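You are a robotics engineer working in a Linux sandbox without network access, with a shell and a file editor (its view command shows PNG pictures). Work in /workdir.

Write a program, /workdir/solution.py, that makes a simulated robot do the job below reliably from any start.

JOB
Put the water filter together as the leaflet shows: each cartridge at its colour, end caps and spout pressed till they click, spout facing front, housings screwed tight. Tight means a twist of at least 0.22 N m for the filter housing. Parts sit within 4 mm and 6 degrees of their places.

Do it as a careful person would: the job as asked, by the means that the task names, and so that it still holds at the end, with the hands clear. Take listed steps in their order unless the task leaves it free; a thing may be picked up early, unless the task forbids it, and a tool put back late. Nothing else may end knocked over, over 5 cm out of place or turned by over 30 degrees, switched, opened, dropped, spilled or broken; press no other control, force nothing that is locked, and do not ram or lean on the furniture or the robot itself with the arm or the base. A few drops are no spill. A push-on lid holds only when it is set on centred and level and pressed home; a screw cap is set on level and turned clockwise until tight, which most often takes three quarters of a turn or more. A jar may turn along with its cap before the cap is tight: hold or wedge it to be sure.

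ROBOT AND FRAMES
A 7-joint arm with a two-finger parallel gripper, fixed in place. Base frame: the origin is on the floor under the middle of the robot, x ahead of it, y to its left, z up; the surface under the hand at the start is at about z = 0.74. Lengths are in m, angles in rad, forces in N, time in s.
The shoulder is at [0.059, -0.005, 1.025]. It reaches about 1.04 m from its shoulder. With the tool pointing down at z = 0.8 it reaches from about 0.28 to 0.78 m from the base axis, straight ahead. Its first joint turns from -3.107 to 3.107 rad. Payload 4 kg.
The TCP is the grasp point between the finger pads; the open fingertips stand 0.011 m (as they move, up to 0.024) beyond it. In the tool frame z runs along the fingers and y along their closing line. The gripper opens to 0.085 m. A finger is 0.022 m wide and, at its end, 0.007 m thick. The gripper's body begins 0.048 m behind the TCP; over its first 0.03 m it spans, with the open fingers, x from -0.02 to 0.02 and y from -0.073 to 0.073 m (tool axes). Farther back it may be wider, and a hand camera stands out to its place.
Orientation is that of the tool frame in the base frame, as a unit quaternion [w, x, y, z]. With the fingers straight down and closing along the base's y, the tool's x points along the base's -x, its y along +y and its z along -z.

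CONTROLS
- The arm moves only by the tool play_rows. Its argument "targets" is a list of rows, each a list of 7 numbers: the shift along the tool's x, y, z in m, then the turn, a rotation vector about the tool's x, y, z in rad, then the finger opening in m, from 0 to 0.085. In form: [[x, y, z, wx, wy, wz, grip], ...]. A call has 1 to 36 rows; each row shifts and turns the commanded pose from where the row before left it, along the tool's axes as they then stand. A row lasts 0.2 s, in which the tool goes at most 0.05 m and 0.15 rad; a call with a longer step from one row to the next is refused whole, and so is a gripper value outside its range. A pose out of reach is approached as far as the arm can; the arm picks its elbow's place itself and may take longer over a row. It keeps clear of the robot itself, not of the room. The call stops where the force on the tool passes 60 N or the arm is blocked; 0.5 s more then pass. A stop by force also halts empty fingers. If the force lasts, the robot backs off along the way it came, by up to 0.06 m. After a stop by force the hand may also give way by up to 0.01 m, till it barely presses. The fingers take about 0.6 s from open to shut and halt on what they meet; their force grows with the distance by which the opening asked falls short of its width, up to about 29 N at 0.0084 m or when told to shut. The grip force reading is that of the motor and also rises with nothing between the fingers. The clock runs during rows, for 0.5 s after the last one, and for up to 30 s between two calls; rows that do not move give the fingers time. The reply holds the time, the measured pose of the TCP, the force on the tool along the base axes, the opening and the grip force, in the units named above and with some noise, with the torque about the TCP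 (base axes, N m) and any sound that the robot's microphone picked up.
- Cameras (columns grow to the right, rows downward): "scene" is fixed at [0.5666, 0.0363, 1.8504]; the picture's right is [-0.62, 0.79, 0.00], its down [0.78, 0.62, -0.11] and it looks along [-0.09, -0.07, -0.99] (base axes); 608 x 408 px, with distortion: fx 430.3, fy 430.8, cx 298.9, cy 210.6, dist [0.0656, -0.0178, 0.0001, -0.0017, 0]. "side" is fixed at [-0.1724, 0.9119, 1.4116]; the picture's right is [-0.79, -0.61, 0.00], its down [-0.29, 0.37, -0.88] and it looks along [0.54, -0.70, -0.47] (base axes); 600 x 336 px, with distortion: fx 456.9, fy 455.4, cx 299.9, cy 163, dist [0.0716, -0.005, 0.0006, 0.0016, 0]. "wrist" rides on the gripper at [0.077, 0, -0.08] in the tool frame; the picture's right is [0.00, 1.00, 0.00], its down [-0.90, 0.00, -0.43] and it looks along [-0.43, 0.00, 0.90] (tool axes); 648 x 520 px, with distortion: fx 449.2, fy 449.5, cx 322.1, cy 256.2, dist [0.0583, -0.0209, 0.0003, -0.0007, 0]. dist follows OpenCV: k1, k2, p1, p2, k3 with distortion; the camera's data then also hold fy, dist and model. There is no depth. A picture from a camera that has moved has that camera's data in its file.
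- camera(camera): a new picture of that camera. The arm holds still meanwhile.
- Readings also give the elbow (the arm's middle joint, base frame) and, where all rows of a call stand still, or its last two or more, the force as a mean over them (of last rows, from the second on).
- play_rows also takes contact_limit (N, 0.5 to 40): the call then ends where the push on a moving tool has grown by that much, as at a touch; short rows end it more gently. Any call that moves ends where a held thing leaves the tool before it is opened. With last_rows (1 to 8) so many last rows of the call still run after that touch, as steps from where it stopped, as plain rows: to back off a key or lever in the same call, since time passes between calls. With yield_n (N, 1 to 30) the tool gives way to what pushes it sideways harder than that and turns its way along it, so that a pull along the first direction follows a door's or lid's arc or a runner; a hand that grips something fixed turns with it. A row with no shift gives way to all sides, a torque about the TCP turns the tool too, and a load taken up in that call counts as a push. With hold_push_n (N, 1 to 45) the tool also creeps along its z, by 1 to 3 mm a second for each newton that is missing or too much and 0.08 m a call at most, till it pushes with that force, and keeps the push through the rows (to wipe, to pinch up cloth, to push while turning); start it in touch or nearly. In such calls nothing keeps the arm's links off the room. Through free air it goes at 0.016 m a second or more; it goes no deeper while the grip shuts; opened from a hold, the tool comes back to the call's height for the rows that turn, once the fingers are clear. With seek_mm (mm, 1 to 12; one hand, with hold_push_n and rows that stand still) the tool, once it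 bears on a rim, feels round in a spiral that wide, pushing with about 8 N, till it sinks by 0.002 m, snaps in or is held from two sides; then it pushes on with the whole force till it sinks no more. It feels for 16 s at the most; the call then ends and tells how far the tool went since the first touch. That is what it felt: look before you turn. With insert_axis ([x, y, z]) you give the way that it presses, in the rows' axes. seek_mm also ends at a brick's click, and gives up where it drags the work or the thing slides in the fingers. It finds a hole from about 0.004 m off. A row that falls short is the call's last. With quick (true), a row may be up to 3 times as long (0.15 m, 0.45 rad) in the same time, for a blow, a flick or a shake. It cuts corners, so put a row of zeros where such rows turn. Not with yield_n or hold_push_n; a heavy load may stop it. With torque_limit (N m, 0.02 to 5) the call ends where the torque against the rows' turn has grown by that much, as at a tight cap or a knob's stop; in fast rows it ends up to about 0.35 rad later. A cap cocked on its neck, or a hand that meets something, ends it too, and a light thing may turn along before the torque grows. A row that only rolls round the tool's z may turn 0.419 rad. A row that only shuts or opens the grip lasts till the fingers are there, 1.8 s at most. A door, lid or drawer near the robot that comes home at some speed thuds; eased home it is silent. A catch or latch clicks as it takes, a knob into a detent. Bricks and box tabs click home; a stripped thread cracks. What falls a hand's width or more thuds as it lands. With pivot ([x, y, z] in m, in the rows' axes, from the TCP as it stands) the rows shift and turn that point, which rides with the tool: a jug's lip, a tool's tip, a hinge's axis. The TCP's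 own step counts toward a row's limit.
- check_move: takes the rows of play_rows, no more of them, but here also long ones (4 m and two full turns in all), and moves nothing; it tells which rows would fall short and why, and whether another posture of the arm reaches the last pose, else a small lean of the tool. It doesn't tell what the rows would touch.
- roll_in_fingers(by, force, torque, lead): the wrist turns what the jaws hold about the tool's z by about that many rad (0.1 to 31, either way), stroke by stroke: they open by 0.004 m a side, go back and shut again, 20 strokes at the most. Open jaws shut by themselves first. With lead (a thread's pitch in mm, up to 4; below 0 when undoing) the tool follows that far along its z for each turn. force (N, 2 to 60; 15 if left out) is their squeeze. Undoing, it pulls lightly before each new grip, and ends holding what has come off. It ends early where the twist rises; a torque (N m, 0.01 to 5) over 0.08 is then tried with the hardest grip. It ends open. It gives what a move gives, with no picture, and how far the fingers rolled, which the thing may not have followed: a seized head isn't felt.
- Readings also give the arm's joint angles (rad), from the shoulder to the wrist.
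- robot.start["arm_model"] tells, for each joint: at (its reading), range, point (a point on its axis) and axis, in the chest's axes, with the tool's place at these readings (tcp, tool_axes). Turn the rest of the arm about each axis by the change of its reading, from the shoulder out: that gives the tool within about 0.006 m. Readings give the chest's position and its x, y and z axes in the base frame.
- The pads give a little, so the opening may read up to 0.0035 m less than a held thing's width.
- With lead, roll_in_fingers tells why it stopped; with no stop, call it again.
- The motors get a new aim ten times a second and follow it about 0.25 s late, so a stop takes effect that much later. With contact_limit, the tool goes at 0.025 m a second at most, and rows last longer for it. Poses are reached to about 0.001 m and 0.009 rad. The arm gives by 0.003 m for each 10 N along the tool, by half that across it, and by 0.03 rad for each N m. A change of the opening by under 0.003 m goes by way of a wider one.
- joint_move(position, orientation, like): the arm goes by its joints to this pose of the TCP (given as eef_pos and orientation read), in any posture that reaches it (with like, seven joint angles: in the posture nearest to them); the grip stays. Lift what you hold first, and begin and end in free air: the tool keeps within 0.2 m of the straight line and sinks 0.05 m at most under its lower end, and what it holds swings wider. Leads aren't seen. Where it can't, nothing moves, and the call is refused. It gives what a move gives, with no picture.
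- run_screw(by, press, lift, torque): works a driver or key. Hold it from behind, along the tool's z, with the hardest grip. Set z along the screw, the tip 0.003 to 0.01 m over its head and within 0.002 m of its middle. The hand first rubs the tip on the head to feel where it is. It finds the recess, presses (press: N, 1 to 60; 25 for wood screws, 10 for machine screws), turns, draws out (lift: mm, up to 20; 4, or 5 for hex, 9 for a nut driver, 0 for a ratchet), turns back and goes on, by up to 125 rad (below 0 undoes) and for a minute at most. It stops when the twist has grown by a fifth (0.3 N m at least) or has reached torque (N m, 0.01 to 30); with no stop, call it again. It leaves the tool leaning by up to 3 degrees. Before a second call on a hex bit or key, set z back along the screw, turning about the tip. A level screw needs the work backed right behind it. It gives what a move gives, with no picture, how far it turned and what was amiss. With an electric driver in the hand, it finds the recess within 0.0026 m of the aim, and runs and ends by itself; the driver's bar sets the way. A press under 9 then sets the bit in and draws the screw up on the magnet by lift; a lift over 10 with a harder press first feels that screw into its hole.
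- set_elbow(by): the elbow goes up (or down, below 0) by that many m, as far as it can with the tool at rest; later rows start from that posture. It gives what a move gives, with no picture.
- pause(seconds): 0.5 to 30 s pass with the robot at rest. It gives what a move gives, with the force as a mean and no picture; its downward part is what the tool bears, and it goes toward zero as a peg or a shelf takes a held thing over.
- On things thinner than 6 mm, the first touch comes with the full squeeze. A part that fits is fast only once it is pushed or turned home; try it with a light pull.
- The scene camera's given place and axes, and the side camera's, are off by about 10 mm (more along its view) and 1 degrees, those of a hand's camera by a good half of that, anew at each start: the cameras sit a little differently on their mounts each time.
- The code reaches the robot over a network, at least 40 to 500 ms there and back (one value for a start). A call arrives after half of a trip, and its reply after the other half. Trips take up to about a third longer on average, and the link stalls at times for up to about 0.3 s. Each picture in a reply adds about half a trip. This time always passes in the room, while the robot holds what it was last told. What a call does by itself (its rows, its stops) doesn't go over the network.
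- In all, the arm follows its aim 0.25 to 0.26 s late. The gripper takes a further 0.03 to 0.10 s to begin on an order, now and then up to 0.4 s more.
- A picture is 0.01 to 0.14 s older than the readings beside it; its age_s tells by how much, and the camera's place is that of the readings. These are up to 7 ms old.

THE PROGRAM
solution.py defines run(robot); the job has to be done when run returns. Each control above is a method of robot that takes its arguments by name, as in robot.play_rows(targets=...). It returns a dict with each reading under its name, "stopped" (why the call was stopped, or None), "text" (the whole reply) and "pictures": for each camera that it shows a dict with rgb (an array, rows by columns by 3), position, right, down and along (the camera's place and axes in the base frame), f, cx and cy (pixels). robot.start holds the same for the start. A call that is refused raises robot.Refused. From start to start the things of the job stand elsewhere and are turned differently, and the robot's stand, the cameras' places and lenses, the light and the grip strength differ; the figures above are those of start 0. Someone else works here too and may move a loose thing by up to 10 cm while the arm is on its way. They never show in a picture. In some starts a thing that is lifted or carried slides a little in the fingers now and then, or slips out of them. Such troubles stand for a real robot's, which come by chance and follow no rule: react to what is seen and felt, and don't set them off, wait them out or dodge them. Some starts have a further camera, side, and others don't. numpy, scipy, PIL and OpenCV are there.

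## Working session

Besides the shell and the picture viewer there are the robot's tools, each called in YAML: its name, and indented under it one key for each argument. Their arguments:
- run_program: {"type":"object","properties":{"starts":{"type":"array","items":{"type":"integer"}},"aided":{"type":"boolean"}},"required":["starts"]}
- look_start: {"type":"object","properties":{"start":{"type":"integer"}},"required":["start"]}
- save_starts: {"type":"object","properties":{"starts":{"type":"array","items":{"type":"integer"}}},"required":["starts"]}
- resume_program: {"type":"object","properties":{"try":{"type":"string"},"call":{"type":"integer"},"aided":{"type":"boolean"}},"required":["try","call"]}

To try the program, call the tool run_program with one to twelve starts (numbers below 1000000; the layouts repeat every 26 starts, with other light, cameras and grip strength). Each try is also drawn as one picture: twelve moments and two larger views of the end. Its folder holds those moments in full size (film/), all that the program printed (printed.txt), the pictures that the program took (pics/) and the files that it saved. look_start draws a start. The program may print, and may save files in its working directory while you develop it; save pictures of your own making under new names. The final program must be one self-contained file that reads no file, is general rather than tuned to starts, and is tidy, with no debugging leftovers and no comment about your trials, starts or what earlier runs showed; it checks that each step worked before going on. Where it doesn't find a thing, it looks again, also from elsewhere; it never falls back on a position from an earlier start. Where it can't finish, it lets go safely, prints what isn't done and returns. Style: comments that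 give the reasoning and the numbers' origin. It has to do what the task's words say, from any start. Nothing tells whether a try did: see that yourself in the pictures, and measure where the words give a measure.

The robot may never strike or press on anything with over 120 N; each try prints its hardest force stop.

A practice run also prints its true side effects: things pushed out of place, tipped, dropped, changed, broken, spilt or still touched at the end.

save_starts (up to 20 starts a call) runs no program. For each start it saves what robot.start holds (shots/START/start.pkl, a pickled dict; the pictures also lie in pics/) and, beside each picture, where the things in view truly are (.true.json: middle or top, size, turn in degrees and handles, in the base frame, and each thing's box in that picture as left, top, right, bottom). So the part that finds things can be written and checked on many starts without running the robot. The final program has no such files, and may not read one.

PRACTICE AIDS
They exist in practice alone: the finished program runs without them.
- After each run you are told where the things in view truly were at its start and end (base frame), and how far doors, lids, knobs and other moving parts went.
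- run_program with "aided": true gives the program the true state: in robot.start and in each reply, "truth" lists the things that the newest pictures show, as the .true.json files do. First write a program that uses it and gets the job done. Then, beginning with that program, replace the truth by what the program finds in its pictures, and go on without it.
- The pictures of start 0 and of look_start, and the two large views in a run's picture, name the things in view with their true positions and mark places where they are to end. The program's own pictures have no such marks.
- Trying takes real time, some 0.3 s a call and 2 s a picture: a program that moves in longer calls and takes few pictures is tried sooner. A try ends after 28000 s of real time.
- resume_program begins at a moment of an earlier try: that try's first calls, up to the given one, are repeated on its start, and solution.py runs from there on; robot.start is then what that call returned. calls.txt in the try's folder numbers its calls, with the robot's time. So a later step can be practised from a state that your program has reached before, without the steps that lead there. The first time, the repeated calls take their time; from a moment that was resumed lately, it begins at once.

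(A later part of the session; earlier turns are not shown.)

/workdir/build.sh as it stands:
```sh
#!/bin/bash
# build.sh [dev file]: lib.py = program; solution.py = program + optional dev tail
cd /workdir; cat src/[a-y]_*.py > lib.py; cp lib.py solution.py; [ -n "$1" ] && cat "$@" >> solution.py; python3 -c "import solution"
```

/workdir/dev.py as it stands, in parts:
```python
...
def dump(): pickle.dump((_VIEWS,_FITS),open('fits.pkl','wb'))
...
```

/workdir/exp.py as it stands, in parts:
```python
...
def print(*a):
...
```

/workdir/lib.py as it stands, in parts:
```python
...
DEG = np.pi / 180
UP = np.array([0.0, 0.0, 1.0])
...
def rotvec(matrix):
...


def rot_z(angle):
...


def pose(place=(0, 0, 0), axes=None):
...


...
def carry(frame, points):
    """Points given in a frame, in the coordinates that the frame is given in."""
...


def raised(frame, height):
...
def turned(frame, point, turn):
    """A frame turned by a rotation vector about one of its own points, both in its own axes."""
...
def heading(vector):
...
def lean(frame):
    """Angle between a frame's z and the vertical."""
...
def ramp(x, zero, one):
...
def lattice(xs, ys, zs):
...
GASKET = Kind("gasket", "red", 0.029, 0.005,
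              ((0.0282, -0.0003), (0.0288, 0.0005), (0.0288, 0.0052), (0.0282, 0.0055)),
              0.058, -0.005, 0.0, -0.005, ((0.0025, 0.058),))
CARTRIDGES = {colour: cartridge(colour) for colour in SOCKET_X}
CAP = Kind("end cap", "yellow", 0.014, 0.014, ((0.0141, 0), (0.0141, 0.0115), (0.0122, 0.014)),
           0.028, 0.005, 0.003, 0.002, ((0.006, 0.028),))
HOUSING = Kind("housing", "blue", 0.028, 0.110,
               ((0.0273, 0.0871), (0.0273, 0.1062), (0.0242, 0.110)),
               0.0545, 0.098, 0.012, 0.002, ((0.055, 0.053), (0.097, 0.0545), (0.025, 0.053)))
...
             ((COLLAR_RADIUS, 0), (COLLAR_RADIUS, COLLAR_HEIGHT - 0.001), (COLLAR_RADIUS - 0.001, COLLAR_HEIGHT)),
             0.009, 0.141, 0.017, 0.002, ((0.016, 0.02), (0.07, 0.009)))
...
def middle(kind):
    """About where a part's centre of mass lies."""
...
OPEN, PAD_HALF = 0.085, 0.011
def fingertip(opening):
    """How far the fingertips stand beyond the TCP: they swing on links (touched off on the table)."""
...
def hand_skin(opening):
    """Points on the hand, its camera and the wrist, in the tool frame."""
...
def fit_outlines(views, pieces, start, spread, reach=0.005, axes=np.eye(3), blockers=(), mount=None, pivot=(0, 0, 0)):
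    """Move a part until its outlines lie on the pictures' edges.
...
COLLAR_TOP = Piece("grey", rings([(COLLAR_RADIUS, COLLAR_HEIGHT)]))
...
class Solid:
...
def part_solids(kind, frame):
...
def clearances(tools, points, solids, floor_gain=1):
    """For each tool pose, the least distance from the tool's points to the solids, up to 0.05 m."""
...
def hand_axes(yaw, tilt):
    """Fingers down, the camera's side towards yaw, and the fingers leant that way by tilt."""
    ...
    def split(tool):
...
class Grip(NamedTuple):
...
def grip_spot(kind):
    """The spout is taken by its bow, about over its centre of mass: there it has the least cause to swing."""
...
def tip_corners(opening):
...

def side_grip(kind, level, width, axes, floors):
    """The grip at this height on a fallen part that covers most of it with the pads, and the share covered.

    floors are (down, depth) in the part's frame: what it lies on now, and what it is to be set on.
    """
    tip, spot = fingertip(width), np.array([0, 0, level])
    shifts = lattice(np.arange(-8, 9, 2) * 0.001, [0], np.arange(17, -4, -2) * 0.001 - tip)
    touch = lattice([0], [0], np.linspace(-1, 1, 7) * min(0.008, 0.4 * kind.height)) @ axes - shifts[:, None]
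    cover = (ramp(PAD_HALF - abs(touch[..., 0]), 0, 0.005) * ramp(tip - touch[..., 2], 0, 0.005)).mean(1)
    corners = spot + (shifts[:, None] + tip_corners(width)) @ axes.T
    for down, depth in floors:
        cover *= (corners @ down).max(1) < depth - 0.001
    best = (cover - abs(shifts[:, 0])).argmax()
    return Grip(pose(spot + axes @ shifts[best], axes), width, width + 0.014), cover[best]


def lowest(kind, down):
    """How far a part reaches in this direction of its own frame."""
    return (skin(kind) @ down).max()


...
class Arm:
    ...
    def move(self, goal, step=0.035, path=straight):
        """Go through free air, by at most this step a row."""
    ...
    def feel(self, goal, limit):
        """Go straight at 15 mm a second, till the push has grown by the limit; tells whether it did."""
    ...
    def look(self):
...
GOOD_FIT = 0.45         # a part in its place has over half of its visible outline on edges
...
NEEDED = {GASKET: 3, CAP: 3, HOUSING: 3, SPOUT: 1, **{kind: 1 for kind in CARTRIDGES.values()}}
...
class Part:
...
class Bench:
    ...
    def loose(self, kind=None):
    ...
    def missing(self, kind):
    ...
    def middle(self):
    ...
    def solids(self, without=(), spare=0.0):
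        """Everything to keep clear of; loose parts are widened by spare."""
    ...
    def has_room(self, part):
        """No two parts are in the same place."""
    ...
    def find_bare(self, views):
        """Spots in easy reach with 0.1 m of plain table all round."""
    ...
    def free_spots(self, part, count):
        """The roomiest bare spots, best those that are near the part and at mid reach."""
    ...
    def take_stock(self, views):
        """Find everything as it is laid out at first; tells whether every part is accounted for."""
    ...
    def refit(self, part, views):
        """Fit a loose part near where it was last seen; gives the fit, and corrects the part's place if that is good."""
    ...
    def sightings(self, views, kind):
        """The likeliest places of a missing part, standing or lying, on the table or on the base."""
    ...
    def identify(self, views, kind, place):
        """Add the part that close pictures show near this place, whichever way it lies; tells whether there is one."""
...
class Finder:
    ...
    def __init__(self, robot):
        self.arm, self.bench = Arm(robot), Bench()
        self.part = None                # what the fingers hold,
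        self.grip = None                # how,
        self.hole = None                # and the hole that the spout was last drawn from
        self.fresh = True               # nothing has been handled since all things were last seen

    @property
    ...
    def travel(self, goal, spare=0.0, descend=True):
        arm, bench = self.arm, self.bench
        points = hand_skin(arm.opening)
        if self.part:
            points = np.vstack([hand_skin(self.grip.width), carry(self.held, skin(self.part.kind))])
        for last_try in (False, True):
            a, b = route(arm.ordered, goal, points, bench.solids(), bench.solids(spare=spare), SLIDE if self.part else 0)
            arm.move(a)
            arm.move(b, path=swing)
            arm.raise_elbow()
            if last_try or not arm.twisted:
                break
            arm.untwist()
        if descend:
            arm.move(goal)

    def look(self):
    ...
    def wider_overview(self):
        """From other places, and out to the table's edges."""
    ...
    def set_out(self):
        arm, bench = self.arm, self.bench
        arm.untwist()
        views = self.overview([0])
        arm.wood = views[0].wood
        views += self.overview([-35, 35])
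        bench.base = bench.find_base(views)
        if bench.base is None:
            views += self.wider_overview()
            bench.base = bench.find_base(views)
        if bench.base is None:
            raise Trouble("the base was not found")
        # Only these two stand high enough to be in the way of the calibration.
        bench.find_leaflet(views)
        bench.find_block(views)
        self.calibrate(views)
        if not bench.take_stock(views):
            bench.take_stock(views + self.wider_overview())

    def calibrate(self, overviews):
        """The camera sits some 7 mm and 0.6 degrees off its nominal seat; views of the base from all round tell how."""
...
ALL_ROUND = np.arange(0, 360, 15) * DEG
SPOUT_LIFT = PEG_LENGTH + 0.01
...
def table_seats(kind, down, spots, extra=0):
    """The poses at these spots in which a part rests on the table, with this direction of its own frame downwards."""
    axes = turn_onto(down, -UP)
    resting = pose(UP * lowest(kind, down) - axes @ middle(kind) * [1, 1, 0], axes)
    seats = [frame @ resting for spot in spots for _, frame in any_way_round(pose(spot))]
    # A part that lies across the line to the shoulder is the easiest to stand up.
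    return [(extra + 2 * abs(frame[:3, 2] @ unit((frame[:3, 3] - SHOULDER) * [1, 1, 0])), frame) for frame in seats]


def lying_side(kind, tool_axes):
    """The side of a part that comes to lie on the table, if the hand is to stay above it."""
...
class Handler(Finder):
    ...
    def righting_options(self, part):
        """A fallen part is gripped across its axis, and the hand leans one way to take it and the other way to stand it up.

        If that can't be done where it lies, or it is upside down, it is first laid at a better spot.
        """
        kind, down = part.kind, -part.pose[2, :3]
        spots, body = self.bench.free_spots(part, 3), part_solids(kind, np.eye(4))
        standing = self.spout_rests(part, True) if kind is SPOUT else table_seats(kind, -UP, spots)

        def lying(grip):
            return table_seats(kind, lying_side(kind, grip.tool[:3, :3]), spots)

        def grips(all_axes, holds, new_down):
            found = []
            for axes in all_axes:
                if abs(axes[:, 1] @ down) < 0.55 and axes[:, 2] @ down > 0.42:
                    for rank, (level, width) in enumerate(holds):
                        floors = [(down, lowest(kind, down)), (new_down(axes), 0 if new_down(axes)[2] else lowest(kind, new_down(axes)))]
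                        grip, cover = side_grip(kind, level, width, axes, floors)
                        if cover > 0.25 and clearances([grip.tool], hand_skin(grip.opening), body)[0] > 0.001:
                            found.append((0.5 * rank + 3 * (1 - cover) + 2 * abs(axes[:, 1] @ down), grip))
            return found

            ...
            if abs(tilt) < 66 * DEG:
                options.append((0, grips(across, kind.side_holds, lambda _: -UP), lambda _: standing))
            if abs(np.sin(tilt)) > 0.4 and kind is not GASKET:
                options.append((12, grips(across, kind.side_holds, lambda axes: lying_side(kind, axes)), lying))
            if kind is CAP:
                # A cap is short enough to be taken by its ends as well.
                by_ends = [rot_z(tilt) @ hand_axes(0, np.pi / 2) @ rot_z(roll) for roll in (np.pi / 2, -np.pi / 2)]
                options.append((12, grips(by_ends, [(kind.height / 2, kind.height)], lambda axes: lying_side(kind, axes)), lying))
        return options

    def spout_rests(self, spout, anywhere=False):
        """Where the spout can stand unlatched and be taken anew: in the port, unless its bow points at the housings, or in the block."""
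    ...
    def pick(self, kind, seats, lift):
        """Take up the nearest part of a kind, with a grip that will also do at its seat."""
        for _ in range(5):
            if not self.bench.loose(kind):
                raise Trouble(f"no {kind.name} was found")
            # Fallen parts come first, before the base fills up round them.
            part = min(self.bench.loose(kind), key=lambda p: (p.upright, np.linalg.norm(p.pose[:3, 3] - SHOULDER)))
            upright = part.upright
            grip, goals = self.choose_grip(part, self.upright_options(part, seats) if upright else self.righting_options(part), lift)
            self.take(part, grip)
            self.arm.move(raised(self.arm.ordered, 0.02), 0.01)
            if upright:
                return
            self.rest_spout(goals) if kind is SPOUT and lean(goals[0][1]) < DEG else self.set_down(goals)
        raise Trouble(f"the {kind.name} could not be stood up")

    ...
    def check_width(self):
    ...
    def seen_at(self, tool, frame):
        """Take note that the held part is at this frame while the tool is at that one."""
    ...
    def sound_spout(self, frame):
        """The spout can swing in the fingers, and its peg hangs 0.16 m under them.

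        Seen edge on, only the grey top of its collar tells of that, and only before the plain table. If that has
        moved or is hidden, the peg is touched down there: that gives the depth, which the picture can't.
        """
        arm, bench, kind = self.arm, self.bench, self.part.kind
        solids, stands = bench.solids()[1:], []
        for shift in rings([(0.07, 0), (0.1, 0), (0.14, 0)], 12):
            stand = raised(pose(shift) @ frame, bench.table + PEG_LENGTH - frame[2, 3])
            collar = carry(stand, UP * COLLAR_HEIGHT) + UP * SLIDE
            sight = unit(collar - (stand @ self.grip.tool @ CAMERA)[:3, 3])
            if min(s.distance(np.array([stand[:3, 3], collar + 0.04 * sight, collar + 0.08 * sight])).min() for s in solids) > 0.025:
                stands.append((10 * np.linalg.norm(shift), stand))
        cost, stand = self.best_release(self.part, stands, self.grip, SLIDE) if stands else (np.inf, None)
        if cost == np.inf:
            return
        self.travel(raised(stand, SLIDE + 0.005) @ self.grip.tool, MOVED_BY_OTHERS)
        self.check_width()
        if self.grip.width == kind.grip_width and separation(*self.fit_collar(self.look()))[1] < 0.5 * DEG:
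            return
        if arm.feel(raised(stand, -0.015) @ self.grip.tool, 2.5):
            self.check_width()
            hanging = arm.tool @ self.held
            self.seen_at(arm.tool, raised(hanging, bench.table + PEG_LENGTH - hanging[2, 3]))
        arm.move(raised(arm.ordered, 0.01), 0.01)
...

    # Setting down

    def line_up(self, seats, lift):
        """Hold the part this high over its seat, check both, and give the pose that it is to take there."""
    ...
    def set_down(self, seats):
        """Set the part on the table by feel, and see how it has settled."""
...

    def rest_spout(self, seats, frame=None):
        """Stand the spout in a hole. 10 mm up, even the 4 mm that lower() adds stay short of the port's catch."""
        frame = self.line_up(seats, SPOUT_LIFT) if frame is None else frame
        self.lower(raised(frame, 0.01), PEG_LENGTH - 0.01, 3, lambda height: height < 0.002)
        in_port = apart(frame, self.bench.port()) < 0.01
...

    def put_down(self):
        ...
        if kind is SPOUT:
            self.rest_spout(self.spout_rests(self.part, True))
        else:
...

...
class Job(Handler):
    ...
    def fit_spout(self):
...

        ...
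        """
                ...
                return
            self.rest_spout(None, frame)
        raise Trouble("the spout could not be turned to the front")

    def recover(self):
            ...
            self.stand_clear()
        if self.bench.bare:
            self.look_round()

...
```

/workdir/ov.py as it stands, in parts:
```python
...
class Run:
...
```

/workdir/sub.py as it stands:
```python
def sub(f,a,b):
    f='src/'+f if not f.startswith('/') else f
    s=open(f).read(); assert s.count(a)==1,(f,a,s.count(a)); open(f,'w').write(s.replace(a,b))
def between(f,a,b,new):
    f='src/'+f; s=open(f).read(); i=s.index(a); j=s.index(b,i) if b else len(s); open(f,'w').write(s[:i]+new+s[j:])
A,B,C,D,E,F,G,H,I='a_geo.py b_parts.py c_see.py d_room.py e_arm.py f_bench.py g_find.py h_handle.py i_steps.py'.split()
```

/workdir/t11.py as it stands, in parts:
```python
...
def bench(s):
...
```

```bash
cd /workdir; python3 - <<'E'
from sub import *
between(D,'def side_grip','def lowest','''def side_grip(part, level, width, axes, floor, solids):
    """The grip at this height on a fallen part that covers most of it with the pads, and the share covered.

    The fingers keep clear of the solids, and of the floor that the part is to be set on: (down, depth) in its frame.
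    """
    tip, spot, opening = fingertip(width), np.array([0, 0, level]), width + 0.014
    shifts = lattice(np.arange(-8, 9, 2) * 0.001, [0], np.arange(17, -4, -2) * 0.001 - tip)
    touch = lattice([0], [0], np.linspace(-1, 1, 7) * min(0.008, 0.4 * part.kind.height)) @ axes - shifts[:, None]
    cover = (ramp(PAD_HALF - abs(touch[..., 0]), 0, 0.004) * ramp(tip - touch[..., 2], 0, 0.004)).mean(1)
    cover *= ((spot + (shifts[:, None] + tip_corners(width)) @ axes.T) @ floor[0]).max(1) < floor[1]
    order = [k for k in np.argsort(abs(shifts[:, 0]) - cover) if cover[k] > 0.3]
    fingers = np.vstack([hand_skin(opening), hand_skin(width)])
    for some in np.split(np.array(order, int), [1]):
        tools = [pose(spot + axes @ shifts[k], axes) for k in some]
        gaps = clearances([part.pose @ tool for tool in tools], fingers[fingers[:, 2] > tip - 0.03], solids) if tools else []
        for k, tool, gap in zip(some, tools, gaps):
            if gap > 0.0015:
                return Grip(tool, width, opening), cover[k]
    return None, 0


''')
sub(H,'''    resting = pose(UP * lowest(kind, down) - axes''','''    # The fingertips may reach under a gasket, and then touch down first.
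    resting = pose(UP * (lowest(kind, down) + 0.008 * (kind is GASKET)) - axes''')
between(H,'        def grips(all_axes','        return options','''        def grips(all_axes, holds, to_stand):
            found = []
            for axes in all_axes:
                if abs(axes[:, 1] @ down) < 0.55 and axes[:, 2] @ down > 0.42:
                    side = lying_side(kind, axes)
                    floor = (-UP, 0.001 - kind.tip_floor) if to_stand else (side, lowest(kind, side) - 0.001)
                    for rank, (level, width) in enumerate(holds):
                        grip, cover = side_grip(part, level, width, axes, floor, solids)
                        if grip and clearances([grip.tool], hand_skin(grip.opening), body)[0] > 0.001:
                            found.append((0.5 * rank + 3 * (1 - cover) + 2 * abs(axes[:, 1] @ down), grip))
            return found

        options = []
        for tilt in np.arange(-175, 180, 10) * DEG:
            across = [hand_axes(heading(down) + yaw, tilt) for yaw in ALL_ROUND]
            if abs(tilt) < 66 * DEG:
                options.append((0, grips(across, kind.side_holds, True), lambda _: standing))
            if abs(np.sin(tilt)) > 0.4 and kind is not GASKET:
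                options.append((12, grips(across, kind.side_holds, False), lying))
            if kind is CAP:
                # A cap is short enough to be taken by its ends as well.
                by_ends = [rot_z(tilt) @ hand_axes(0, np.pi / 2) @ rot_z(roll) for roll in (np.pi / 2, -np.pi / 2)]
                options.append((12, grips(by_ends, [(kind.height / 2, kind.height)], False), lying))
''')
sub(H,'''        spots, body = self.bench.free_spots(part, 3), part_solids(kind, np.eye(4))''','''        spots, solids, body = self.bench.free_spots(part, 3), self.bench.solids([part]), part_solids(kind, np.eye(4))''')
between(H,'        if self.grip.width == kind.grip_width and sep','    # Setting down','''        swung = self.swing_of_spout(self.look())
        if swung is not None and abs(swung) < 0.5 * DEG:
            return
        if arm.feel(raised(stand, -0.015) @ self.grip.tool, 2.5):
            self.check_width()
            hanging = arm.tool @ self.held
            self.seen_at(arm.tool, raised(hanging, bench.table + PEG_LENGTH - hanging[2, 3]))
        arm.move(raised(arm.ordered, 0.01), 0.01)
        view = self.look()
        seen = turned(self.part.pose, grip_spot(SPOUT), [0, self.swing_of_spout(view) or 0, 0])
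        self.seen_at(view.tool, raised(seen, self.part.pose[2, 3] - seen[2, 3]))

    def swing_of_spout(self, view):
        """By what angle the spout has swung about its grip on the bow, or None if its collar doesn't show."""
        start, spot = self.part.pose, grip_spot(SPOUT)
        fits = [fit_outlines([view], [COLLAR_TOP], turned(start, spot, [0, angle * DEG, 0]), [0, 0.0005, 0, 0, 0.03, 0], 0.002,
                             start[:3, :3], pivot=spot) for angle in np.r_[0, -12:12.1:1.5]]
        # Its far half is all that shows, so a true fit scores about 0.5, and others up to 0.3.
        fit = max(fits, key=lambda fit: fit.quality + 0.1 * (fit is fits[0]))
        return rotvec(start[:3, :3].T @ fit.pose[:3, :3])[1] if fit.quality > 0.33 and self.grip.tool[2, 3] > BOW_LEVEL else None

''')
sub(H,"        arm, bench, kind = self.arm, self.bench, self.part.kind\n        solids, stands","        arm, bench = self.arm, self.bench\n        solids, stands")
sub(G,'''        self.fresh = True               # nothing has been handled since all things were last seen
''','''        self.surveyed = False           # the camera is calibrated, and the table has been looked over
        self.fresh = True               # nothing has been handled since all things were last seen
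''')
sub(G,'''            bench.take_stock(views + self.wider_overview())
''','''            bench.take_stock(views + self.wider_overview())
        self.surveyed = True
''')
sub(I,'if self.bench.bare:','if self.surveyed:')
sub(H,'''            self.rest_spout(goals) if kind is SPOUT and lean(goals[0][1]) < DEG else self.set_down(goals)
''','''            if kind is SPOUT and lean(goals[0][1]) < DEG:
                self.rest_spout(self.line_up(goals, SPOUT_LIFT))
            else:
                self.set_down(goals)
''')
sub(H,'''    def rest_spout(self, seats, frame=None):''','''    def rest_spout(self, frame):''')
sub(H,'''        frame = self.line_up(seats, SPOUT_LIFT) if frame is None else frame
''','')
sub(H,'self.rest_spout(self.spout_rests(self.part, True))','self.rest_spout(self.line_up(self.spout_rests(self.part, True), SPOUT_LIFT))')
sub(I,'self.rest_spout(None, frame)','self.rest_spout(frame)')
E
./build.sh
cat > ld.py <<'E'
"""load a checkpoint's bench offline"""
from tu import *
import lib
_K={k.name:k for k in (GASKET,CAP,HOUSING,SPOUT,*CARTRIDGES.values())}
class _U(pickle.Unpickler):
    def persistent_load(s,i): return None if i=='robot' else getattr(lib,i[4:]) if i.startswith('cls:') else _K[i]
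def load(path):
    j=_U(open(path,'rb')).load()
    for k,v in dict(failed=[],hole=None,grip=None,surveyed=True).items(): j.__dict__.setdefault(k,v)
    j.bench.__dict__.setdefault('bare',[]); return j
def cks(run): return sorted(glob.glob(f'runs/{run}/ck_*.pkl'),key=lambda f:int(f.split('_')[-1][:-4]))
KN={'sediment':CARTRIDGES['white'],'carbon':CARTRIDGES['black'],'mineral':CARTRIDGES['green'],'gasket':GASKET,'cap':CAP,'filter housing':HOUSING,'spout':SPOUT}
def kind_of(n): return next(k for w,k in KN.items() if w in n)
E
cat > tf5.py <<'E'
from ld import *
import time
from multiprocessing import Pool
def scene(d):
    T=pickle.load(open(f'runs/{d}/tumbled.pkl','rb')); R=Run(d+'/'); job=load(cks(d)[-1]); b=job.bench; out=[]
    ov=[R.view(n) for n in T['overviews']]; b.find_bare(ov)
    for p in b.loose():
        f=b.refit(p,ov)
        if f.quality<GOOD_FIT: b.parts.remove(p); out.append('gone %s %.2f'%(p.kind.name,f.quality))
    out.append('%s bare %d missing %s'%(d,len(b.bare),[(k.name[:5],b.missing(k)) for k in NEEDED if b.missing(k)]))
    for kind in NEEDED:
        if not b.missing(kind): continue
        t0=time.time(); ps=b.sightings(ov,kind); t1=time.time()-t0
        mine=[(t,ns) for t,ns in T['things'] if kind_of(t['name']) is kind and b.has_room(Part(kind,pose(np.array(t['centre'])-middle(kind))))]
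        for t,ns in mine:
            c=np.array(t['centre']); e=[np.linalg.norm((p-c)[:2]) for p in ps]; k=int(np.argmin(e)) if e else -1
            ok=b.identify([R.view(n) for n in ns],kind,ps[k] if e and e[k]<.05 else c); p=b.parts[-1]
            bc=carry(p.pose,[.0275,0,.0675] if kind is SPOUT else [0,0,kind.height/2])
            out.append('  %s rank %d off %.0f (%.0fs) '%(kind.name[:7],k,e[k]*1000 if e else -1,t1)+('err %.1f tilt %d/%d %s'%(np.linalg.norm(bc-c)*1000,t['tilt'],lean(p.pose)/DEG,p.state[0]) if ok else 'NOT identified'))
    pickle.dump([(p.kind.name,p.pose,p.state) for p in b.parts]+[b.bare],open(f'runs/{d}/found.pkl','wb'))
    return '\n'.join(out)
if __name__=='__main__':
    cv2.setNumThreads(1)
    print('\n'.join(Pool(2).map(scene,[d[5:] for d in sorted(glob.glob('runs/02[01]_start*'))],1)))
E
OMP_NUM_THREADS=1 python3 tf5.py
```

```text
020_start20 bare 119 missing [('housi', 2), ('spout', 1), ('white', 1), ('black', 1), ('green', 1)]
  housing rank 0 off 0 (5s) err 1.0 tilt 90/90 l
  housing rank 1 off 0 (5s) err 1.3 tilt 90/90 l
  spout rank 2 off 227 (2s) err 1.7 tilt 93/91 l
  white c rank 0 off 4 (3s) err 0.7 tilt 90/89 l
  black c rank 0 off 5 (3s) err 0.9 tilt 0/0 l
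  green c rank 0 off 6 (3s) err 0.7 tilt 90/89 l
020_start21 bare 108 missing [('housi', 2), ('spout', 1), ('white', 1), ('black', 1), ('green', 1)]
  housing rank 0 off 1 (5s) err 1.1 tilt 90/89 l
  housing rank 1 off 2 (5s) err 1.1 tilt 90/90 l
  spout rank 0 off 8 (2s) err 2.0 tilt 93/93 l
  white c rank 0 off 5 (3s) err 1.2 tilt 114/113 l
  black c rank 0 off 5 (3s) err 1.4 tilt 90/90 l
  green c rank 0 off 2 (3s) err 0.8 tilt 90/90 l
020_start23 bare 115 missing [('housi', 2), ('spout', 1), ('white', 1), ('black', 1), ('green', 1)]
  housing rank 0 off 1 (5s) err 0.6 tilt 90/90 l
  housing rank 1 off 1 (5s) NOT identified
  spout rank 2 off 142 (2s) err 1.6 tilt 78/77 l
  white c rank 0 off 5 (3s) err 0.7 tilt 90/89 l
  black c rank 0 off 5 (3s) err 0.8 tilt 0/0 l
  green c rank 0 off 4 (3s) err 0.3 tilt 90/89 l
020_start25 bare 114 missing [('housi', 2), ('spout', 1), ('white', 1), ('black', 1), ('green', 1)]
  housing rank 1 off 4 (4s) err 0.5 tilt 107/106 l
  housing rank 0 off 5 (4s) err 1.3 tilt 90/90 l
  spout rank 0 off 10 (1s) err 2.3 tilt 92/93 l
  black c rank 0 off 2 (3s) err 0.9 tilt 0/0 l
  green c rank 0 off 6 (2s) err 0.7 tilt 90/89 l
021_start20 bare 119 missing [('gaske', 3), ('end c', 3)]
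  gasket rank 0 off 2 (4s) err 0.9 tilt 55/56 l
  gasket rank 1 off 1 (4s) err 0.7 tilt 180/0 l
  gasket rank 2 off 3 (4s) err 0.5 tilt 54/55 l
  end cap rank 1 off 4 (3s) err 0.8 tilt 0/0 l
  end cap rank 1 off 21 (3s) err 34.6 tilt 90/177 l
  end cap rank 0 off 3 (3s) NOT identified
021_start21 bare 123 missing [('gaske', 3), ('end c', 3)]
  gasket rank 2 off 4 (3s) err 0.6 tilt 23/22 l
  gasket rank 1 off 2 (3s) err 1.4 tilt 134/46 l
  end cap rank 2 off 3 (3s) err 0.8 tilt 0/12 l
021_start23 bare 116 missing [('gaske', 2), ('end c', 2)]
  gasket rank 2 off 1 (4s) err 0.6 tilt 57/58 l
021_start25 bare 113 missing [('gaske', 3), ('end c', 3)]
  gasket rank 1 off 1 (3s) err 0.9 tilt 0/0 l
  gasket rank 2 off 4 (3s) err 0.7 tilt 20/19 l
  end cap rank 2 off 3 (3s) err 1.2 tilt 180/175 l
```

```bash
cd /workdir && ls && wc -l src/* && cat build.sh && cat dev.py exp.py
```

```text
build.sh
cal1.py
cal_cam.pkl
cal_eef.pkl
col1.py
col2.py
dev.py
e1.py
ex_lib.py
exp.py
exp_look.py
exp_look2.py
jj.py
lay.py
ld.py
lg.sh
lib.py
log.txt
meas.py
mont.py
ov.py
ov2.py
pics
prof.py
refine.py
rng.py
runs
s1.pkl
shots
slides.py
solution.py
sp1.py
sp2.py
sp3.py
sp4.py
src
src_018
src_019
st.py
start0
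sub.py
sv.py
sv2.py
t1.py
t10.py
t11.py
t12.py
t13.py
t14.py
t15.py
t16.py
t17.py
t18.py
t19.py
t2.py
t3.py
t4.py
t5.py
t6.py
t7.py
t8.py
t9.py
tf.py
tf2.py
tf3.py
tf4.py
tf5.py
tr.py
tu.py
v
zoom.py
   131 src/a_geo.py
   127 src/b_parts.py
   409 src/c_see.py
   247 src/d_room.py
   133 src/e_arm.py
   291 src/f_bench.py
   161 src/g_find.py
   376 src/h_handle.py
   176 src/i_steps.py
  2051 total
#!/bin/bash
# build.sh [dev file]: lib.py = program; solution.py = program + optional dev tail
cd /workdir; cat src/[a-y]_*.py > lib.py; cp lib.py solution.py; [ -n "$1" ] && cat "$@" >> solution.py; python3 -c "import solution"


# ======== dev
import pickle, re, time, sys, os
_LOG=open('log.txt','w'); _FITS=[]; _VIEWS=[]
def log(*a): _LOG.write(' '.join(map(str,a))+'\n'); _LOG.flush()
def mm(v): return np.round(np.asarray(v)*1000,1).tolist()
class Rec:
    def __init__(s,r,n0=0): s.r=r; s.start=r.start; s.Refused=r.Refused; s.n=n0; s.t=r.start.get('time_s',0)
    def __getattr__(s,name):
        def f(**k):
            o=getattr(s.r,name)(**k); s.n+=1
            fr=sys._getframe(1); ch=[]
            while fr and len(ch)<7:
                if fr.f_code.co_name not in('call','follow','_f','_l','run','f','<module>','<listcomp>'): ch.append(fr.f_code.co_name)
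                if fr.f_code.co_name=='run': break
                fr=fr.f_back
            ch='<'.join(ch[:3])
            if name=='camera': log('#%d camera %s'%(s.n,ch)); return o
            s.t=o['time_s']
            ex=[l for l in o['text'].split('\n') if not l.startswith(('chest','elbow','joints allow','time_s','eef_pos','orientation','force:','moment:','width','gripper_force','joint angles'))]
            kk={a:(len(b) if a=='targets' else b) for a,b in k.items() if a not in('like','orientation','position')}
            log('#%d %.1f %s %s %s p=%s F=%s M=%s w=%.1f/%.0f j=%s %s'%(s.n,s.t,name if name!='play_rows' else '',ch,list(kk.items()) if len(kk)>1 or name!='play_rows' else kk['targets'],mm(o['eef_pos']),o['force'],o['moment'],o['width']*1000,o['gripper_force'],np.round(o['joint angles'],1).tolist(),' | '.join(ex)))
            return o
        return f
_REC=[None]
_follow=Arm.follow
def _f(self,poses,**o):
    r=_follow(self,poses,**o); d=inverse(self.aim)@self.reading
    log('   off',mm((self.reading-self.aim)[:3,3]),mm(rotvec(d[:3,:3]))); return r
Arm.follow=_f
_look=Arm.look
def _l(self):
    v=_look(self); v.n=_REC[0].n; _VIEWS.append((v.n,v.opening,v.wood,self.mount)); log('   bias',mm(self.bias[:3,3]),mm(rotvec(self.bias[:3,:3]))); return v
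Arm.look=_l
_fit=fit_outlines
def fit_outlines(views,pieces,start,spread,reach=0.005,axes=np.eye(3),blockers=(),mount=None,pivot=(0,0,0)):
    f=_fit(views,pieces,start,spread,reach,axes,blockers,mount,pivot)
    fr=sys._getframe(1); who=[]
    while fr and len(who)<2:
        if not fr.f_code.co_name.startswith('<'): who.append(fr.f_code.co_name)
        fr=fr.f_back
    if 'find_standing' not in who:
        log('   fit %d %s %s q=%.2f seen=%.2f at=%s d=%s r=%s'%(len(_FITS),'<'.join(who),next((k.colour for k in _KINDS.values() if pieces is part_pieces(k)),pieces[0][0]),f.quality,f.seen,mm(f.pose[:3,3]),mm(axes.T@(f.pose-start)[:3,3]),np.round(axes.T@rotvec(f.pose[:3,:3]@start[:3,:3].T)/DEG,2).tolist()), mm(f.mount) if mount is not None else '')
        _FITS.append(dict(views=[v.n for v in views],pieces=[tuple(p) for p in pieces],start=start,spread=spread,reach=reach,axes=axes,blockers=blockers,pivot=pivot,fit=f.pose))
    return f
_KINDS={k.name:k for k in (GASKET,CAP,HOUSING,SPOUT,*CARTRIDGES.values())}
class _P(pickle.Pickler):
    def persistent_id(s,o):
        if isinstance(o,Kind): return o.name
        if isinstance(o,Rec): return 'robot'
        if isinstance(o,type) and o.__name__ in('Job','Handler','Arm','Bench','Part','Solid','View','Fit'): return 'cls:'+o.__name__
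class _U(pickle.Unpickler):
    def persistent_load(s,i): return _REC[0] if i=='robot' else globals()[i[4:]] if i.startswith('cls:') else _KINDS[i]
def save(job,tag):
    r=job.arm.reply; job.arm.reply=None
    with open('ck_%d.pkl'%_REC[0].n,'wb') as f: _P(f).dump(job)
    job.arm.reply=r; log('=== checkpoint',tag,'call',_REC[0].n); dump()
def dump(): pickle.dump((_VIEWS,_FITS),open('fits.pkl','wb'))
def restore(robot,path):
    rec=_REC[0]=Rec(robot,int(re.search(r'ck_(\d+)',path).group(1)))
    job=_U(open(path,'rb')).load(); job.arm.reply=robot.start
    if 'eef_pos' not in robot.start: job.arm.reply=rec.play_rows(targets=[[0,0,0,0,0,0,float(job.arm.opening)]])
    return job
_run=run; _attempt=Job.attempt; _print=print
def print(*a):
    log('>>>',*a)
    if not a[0].startswith('done'): _print('#%d'%_REC[0].n,*a)
def _att(self,name,step,*a):
    r=_attempt(self,name,step,*a); save(self,name); return r
Job.attempt=_att
_lr=Handler.look_round
def _look_round(self):
    if 'truth' in self.arm.reply:
        o=_REC[0].camera(camera='scene'); log('TRUTH',[(t['name'],t['centre'],t['tilt'],t['yaw']) for t in o['truth']])
    save(self,'look round'); _lr(self); log('STOCK',[(p.kind.name,p.state,mm(p.pose[:3,3])) for p in self.bench.parts])
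Handler.look_round=_look_round
TRIES=3
def run(robot):
    _REC[0]=Rec(robot)
    try: _run(_REC[0])
    except Exception:
        import traceback; t=traceback.format_exc(); log(t); _print('CRASH',[l[:110] for l in t.split('\n') if 'File' in l or 'Error' in l][-4:])
    finally: dump()
```

```bash
cd /workdir && cat src/a_geo.py src/b_parts.py
```

```text
"""Put the three-stage water filter together in the leaflet's order.

Gaskets round the necks, cartridges into the sockets at their colours, end caps on the
cartridges, housings screwed over them, and last the spout, facing the labelled side.

The fits leave about a millimetre of play, so all finding is done with the hand camera:
its mount is first calibrated on the filter base, and then the known outline of each part
is fitted to the pictures, before it is gripped, in the fingers, and once it is in place.
Lengths are in m, angles in rad, forces in N; a pose is a 4 x 4 matrix.
"""
import re
from contextlib import suppress
from dataclasses import dataclass
from functools import lru_cache
from typing import NamedTuple

import cv2
import numpy as np
from scipy import ndimage
from scipy.optimize import least_squares
from scipy.spatial.transform import Rotation

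DEG = np.pi / 180
UP = np.array([0.0, 0.0, 1.0])


class Trouble(Exception):
    """A step did not work out; the text says what was seen or felt."""


# ---------------------------------------------------------------- geometry

def rot(vector):
    return Rotation.from_rotvec(vector).as_matrix()


def rotvec(matrix):
    return Rotation.from_matrix(matrix).as_rotvec()


def rot_z(angle):
    c, s = np.cos(angle), np.sin(angle)
    return np.array([[c, -s, 0], [s, c, 0], [0, 0, 1.0]])


def pose(place=(0, 0, 0), axes=None):
    result = np.eye(4)
    result[:3, 3] = place
    if axes is not None:
        result[:3, :3] = axes
    return result


def inverse(frame):
    return pose(-frame[:3, :3].T @ frame[:3, 3], frame[:3, :3].T)


def carry(frame, points):
    """Points given in a frame, in the coordinates that the frame is given in."""
    return np.asarray(points) @ frame[:3, :3].T + frame[:3, 3]


def raised(frame, height):
    return pose(UP * height) @ frame


def turned(frame, point, turn):
    """A frame turned by a rotation vector about one of its own points, both in its own axes."""
    return frame @ pose(point, rot(turn)) @ pose(-np.asarray(point))


def turn_onto(a, b):
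    """The least turn that takes one direction onto another."""
    axis = np.cross(a, b)
    return rot(unit(axis) * np.arctan2(np.linalg.norm(axis), a @ b))


def heading(vector):
    return np.arctan2(vector[1], vector[0])


def lean(frame):
    """Angle between a frame's z and the vertical."""
    return np.arccos(np.clip(frame[2, 2], -1, 1))


def apart(a, b):
    """Level distance between two poses."""
    return np.linalg.norm(a[:2, 3] - b[:2, 3])


def separation(a, b):
    """Distance and angle between two poses."""
    return np.linalg.norm((b - a)[:3, 3]), np.linalg.norm(rotvec(a[:3, :3].T @ b[:3, :3]))


def unit(v):
    return v / np.maximum(np.linalg.norm(v, axis=-1, keepdims=True), 1e-12)


def wrap(angle):
    return (angle + np.pi) % (2 * np.pi) - np.pi


def ramp(x, zero, one):
    return np.clip((x - zero) / (one - zero), 0, 1)


def rings(profile, count=48):
    """Points of a turned shape, from its (radius, height) corners."""
    turn = np.arange(count) * 2 * np.pi / count
    return np.vstack([np.c_[r * np.cos(turn), r * np.sin(turn), np.full(count, z)] for r, z in profile])


def lattice(xs, ys, zs):
    return np.stack(np.meshgrid(xs, ys, zs, indexing="ij"), -1).reshape(-1, 3).astype(float)


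def rounded_box(xs, ys, zs, radius):
    """Points along the edges of a box, about 20 mm apart."""
    inward, count = np.array([1, -1]), 2 + int(np.ptp(xs) / 0.02)
    return np.vstack([border(*(xs + x * inward), *(ys + y * inward), level, count)
                      for x, y, z in radius * (1 - unit(lattice([0, 1, 2], [0, 1, 2], [0, 1, 2])[1:]))
                      for level in zs + z * inward])


def border(x0, x1, y0, y1, z, count):
    """Points along the four sides of a level rectangle."""
    return np.vstack([lattice(np.linspace(x0, x1, count), [y0, y1], [z]),
                      lattice([x0, x1], np.linspace(y0, y1, count)[1:-1], [z])])


# ---------------------------------------------------------------- the parts and the hand
# Sizes are the parts' own, measured on close pictures from several sides.

TABLE = 0.74                    # nominal; the calibration on the base measures it anew

# The base's frame lies on its top face at the middle socket: x towards the spout's port,
# and the labelled front towards -y.
PLATE_X, PLATE_Y, PLATE_THICK = (-0.138, 0.182), (-0.06, 0.06), 0.028
PLATE_ROUND = 0.0043            # the radius of its edges
SOCKET_X = {"white": -0.088, "black": 0.0, "green": 0.088}
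NECK_RADIUS, NECK_HEIGHT = 0.023, 0.018
PORT_X, PORT_RADIUS, PORT_HEIGHT = 0.154, 0.012, 0.016
LABEL_Y, LABEL_HALF = -0.0445, (0.0274, 0.0084)
THREAD_START, THREAD_PITCH = 0.0138, 0.003      # a housing set on its neck stands this high
DRAIN_RADIUS = 0.006            # the dark hole in each socket's floor

# The spout's frame lies under its collar, with the bow towards +x.
PEG_RADIUS, PEG_LENGTH, COLLAR_RADIUS, COLLAR_HEIGHT = 0.006, 0.018, 0.010, 0.028
TUBE_RADIUS, BOW_RADIUS, BOW_LEVEL, NOZZLE_LEVEL = 0.005, 0.030, 0.118, 0.102
BLOCK_X, BLOCK_Y, BLOCK_HEIGHT = (-0.03, 0.06), (-0.035, 0.035), 0.0235     # about its hole
LEAN_IN_BLOCK, LEAN_IN_PORT = 1.5 * DEG, 4 * DEG      # the bow's weight tips it as far as the peg's play allows

REST_HALF, REST_BOARD, REST_HEIGHT, REST_PITCH = (0.125, 0.035), 0.006, 0.016, 0.085
RAILS_HALF = 0.019              # each gasket lies on two rails that run across the rest
CARTRIDGE_BODY, CAP_BORE = 0.085, 0.0083
HOUSING_FOOT = ((0.0277, 0), (0.0276, 0.013))      # clear plastic joins this band to the top one
NIPPLE = ((0.008, CARTRIDGE_BODY), (0.008, 0.0905), (0.0067, 0.0926))

# The leaflet is an A3 sheet that leans back from its lower edge, towards +x, over a foot.
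SHEET_HALF, SHEET_BACK, SHEET_HEIGHT, SHEET_FOOT = 0.21, 0.134, 0.265, 0.193


@dataclass(frozen=True, eq=False)
class Kind:
    """A sort of part. Its frame lies at the middle of its foot, z along its axis."""
    name: str
    colour: str
    radius: float
    height: float
    profile: tuple              # what has that colour, as (radius, height) corners
    grip_width: float
    grip_level: float           # the height on the axis that is gripped ...
    grip_inset: float           # ... by the spot this far behind the fingertips
    tip_floor: float            # the fingertips stay above this height on the part
    side_holds: tuple           # where it can be taken once it has fallen over, as (height, width)


def cartridge(colour):
    body = ((0.016, 0), (0.0181, 0.002), (0.0181, 0.0835), (0.0171, CARTRIDGE_BODY))
    return Kind(colour + " cartridge", colour, 0.018, 0.093, body, 0.036, 0.067, 0.017, 0.002,
                ((0.045, 0.036), (0.068, 0.036), (0.022, 0.036)))


GASKET = Kind("gasket", "red", 0.029, 0.005,
              ((0.0282, -0.0003), (0.0288, 0.0005), (0.0288, 0.0052), (0.0282, 0.0055)),
              0.058, -0.005, 0.0, -0.005, ((0.0025, 0.058),))
CARTRIDGES = {colour: cartridge(colour) for colour in SOCKET_X}
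CAP = Kind("end cap", "yellow", 0.014, 0.014, ((0.0141, 0), (0.0141, 0.0115), (0.0122, 0.014)),
           0.028, 0.005, 0.003, 0.002, ((0.006, 0.028),))
HOUSING = Kind("housing", "blue", 0.028, 0.110,
               ((0.0273, 0.0871), (0.0273, 0.1062), (0.0242, 0.110)),
               0.0545, 0.098, 0.012, 0.002, ((0.055, 0.053), (0.097, 0.0545), (0.025, 0.053)))
SPOUT = Kind("spout", "chrome", COLLAR_RADIUS, BOW_LEVEL + BOW_RADIUS + TUBE_RADIUS,
             ((COLLAR_RADIUS, 0), (COLLAR_RADIUS, COLLAR_HEIGHT - 0.001), (COLLAR_RADIUS - 0.001, COLLAR_HEIGHT)),
             0.009, 0.141, 0.017, 0.002, ((0.016, 0.02), (0.07, 0.009)))


def bow(turns):
    """Points on the middle line of the spout's bow; the turn runs from the stem (0) to the nozzle (pi)."""
    turns = np.asarray(turns)
    return np.c_[BOW_RADIUS * (1 - np.cos(turns)), 0 * turns, BOW_LEVEL + BOW_RADIUS * np.sin(turns)]


def spout_line(step):
    """The middle line of the spout's tube, from the collar to the nozzle."""
    return np.vstack([lattice([0], [0], np.arange(COLLAR_HEIGHT + 0.004, BOW_LEVEL, step)),
                      bow(np.arange(0, np.pi, step / BOW_RADIUS)),
                      lattice([2 * BOW_RADIUS], [0], np.arange(BOW_LEVEL, NOZZLE_LEVEL, -step))])


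def middle(kind):
    """About where a part's centre of mass lies."""
    return np.array([0.017, 0, 0.07] if kind is SPOUT else [0, 0, kind.profile[-1][1] / 2])


@lru_cache(maxsize=None)
def skin(kind):
    """A few points on a part's surface, for working out clearances."""
    if kind is SPOUT:
        return np.vstack([rings([(COLLAR_RADIUS, z) for z in (0, COLLAR_HEIGHT)], 8), [[0, 0, -PEG_LENGTH]], spout_line(0.014)])
    return rings([(kind.radius, z) for z in np.linspace(0, kind.height, 2 + int(kind.height / 0.03))], 12)


# The hand camera's nominal seat in the tool frame; its axes are right, down and along.
CAMERA = pose([0.077, 0, -0.08], np.array([[0, 1, 0], [-0.90273, 0, -0.43020], [-0.43020, 0, 0.90273]]).T)
OPEN, PAD_HALF = 0.085, 0.011


def fingertip(opening):
    """How far the fingertips stand beyond the TCP: they swing on links (touched off on the table)."""
    return np.interp(opening, [0, 0.028, 0.04, 0.056, 0.07, OPEN], [0.0239, 0.0236, 0.0224, 0.0198, 0.0162, 0.0108])


def finger_pieces(opening):
    """The fingers as convex pieces in the tool frame: (half width in x, corners in y and z)."""
    y, tip = opening / 2, fingertip(opening)
    one = [(PAD_HALF, [(y, tip), (y + 0.0075, tip), (y + 0.0075, tip - 0.04), (y, tip - 0.04)]),
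           (PAD_HALF, [(y + 0.0075, tip - 0.007), (y + 0.013, tip - 0.012), (y + 0.014, tip - 0.04), (y + 0.0075, tip - 0.04)]),
           (0.02, [(y, tip - 0.042), (y + 0.014, tip - 0.04), (y + 0.031, tip - 0.05), (0.074, -0.08), (0.06, -0.11), (0, -0.11)])]
    return [(half, np.array(corners) * [side, 1]) for side in (1, -1) for half, corners in one]


@lru_cache(maxsize=64)
def hand_skin(opening):
    """Points on the hand, its camera and the wrist, in the tool frame."""
    points = []
    for half, corners in finger_pieces(opening):
        for a, b in zip(corners, np.roll(corners, -1, 0)):
            for y, z in np.linspace(a, b, 1 + int(np.linalg.norm(b - a) / 0.015), endpoint=False):
                points += [(x, y, z) for x in (-half, 0, half)]
    wrist = rings([(0.047, z) for z in np.linspace(-0.33, -0.085, 8)], 10)
    camera = lattice([0.04, 0.06, 0.08, 0.102], [-0.026, 0, 0.026], [-0.115, -0.068])
    wrist_camera = lattice([0.06, 0.095], [-0.05, -0.017, 0.017, 0.05], [-0.19, -0.14])
    palm = lattice([-0.02, 0, 0.02], [-0.015, 0, 0.015], [-0.048])
    return np.vstack([points, palm, wrist, camera, wrist_camera])
```

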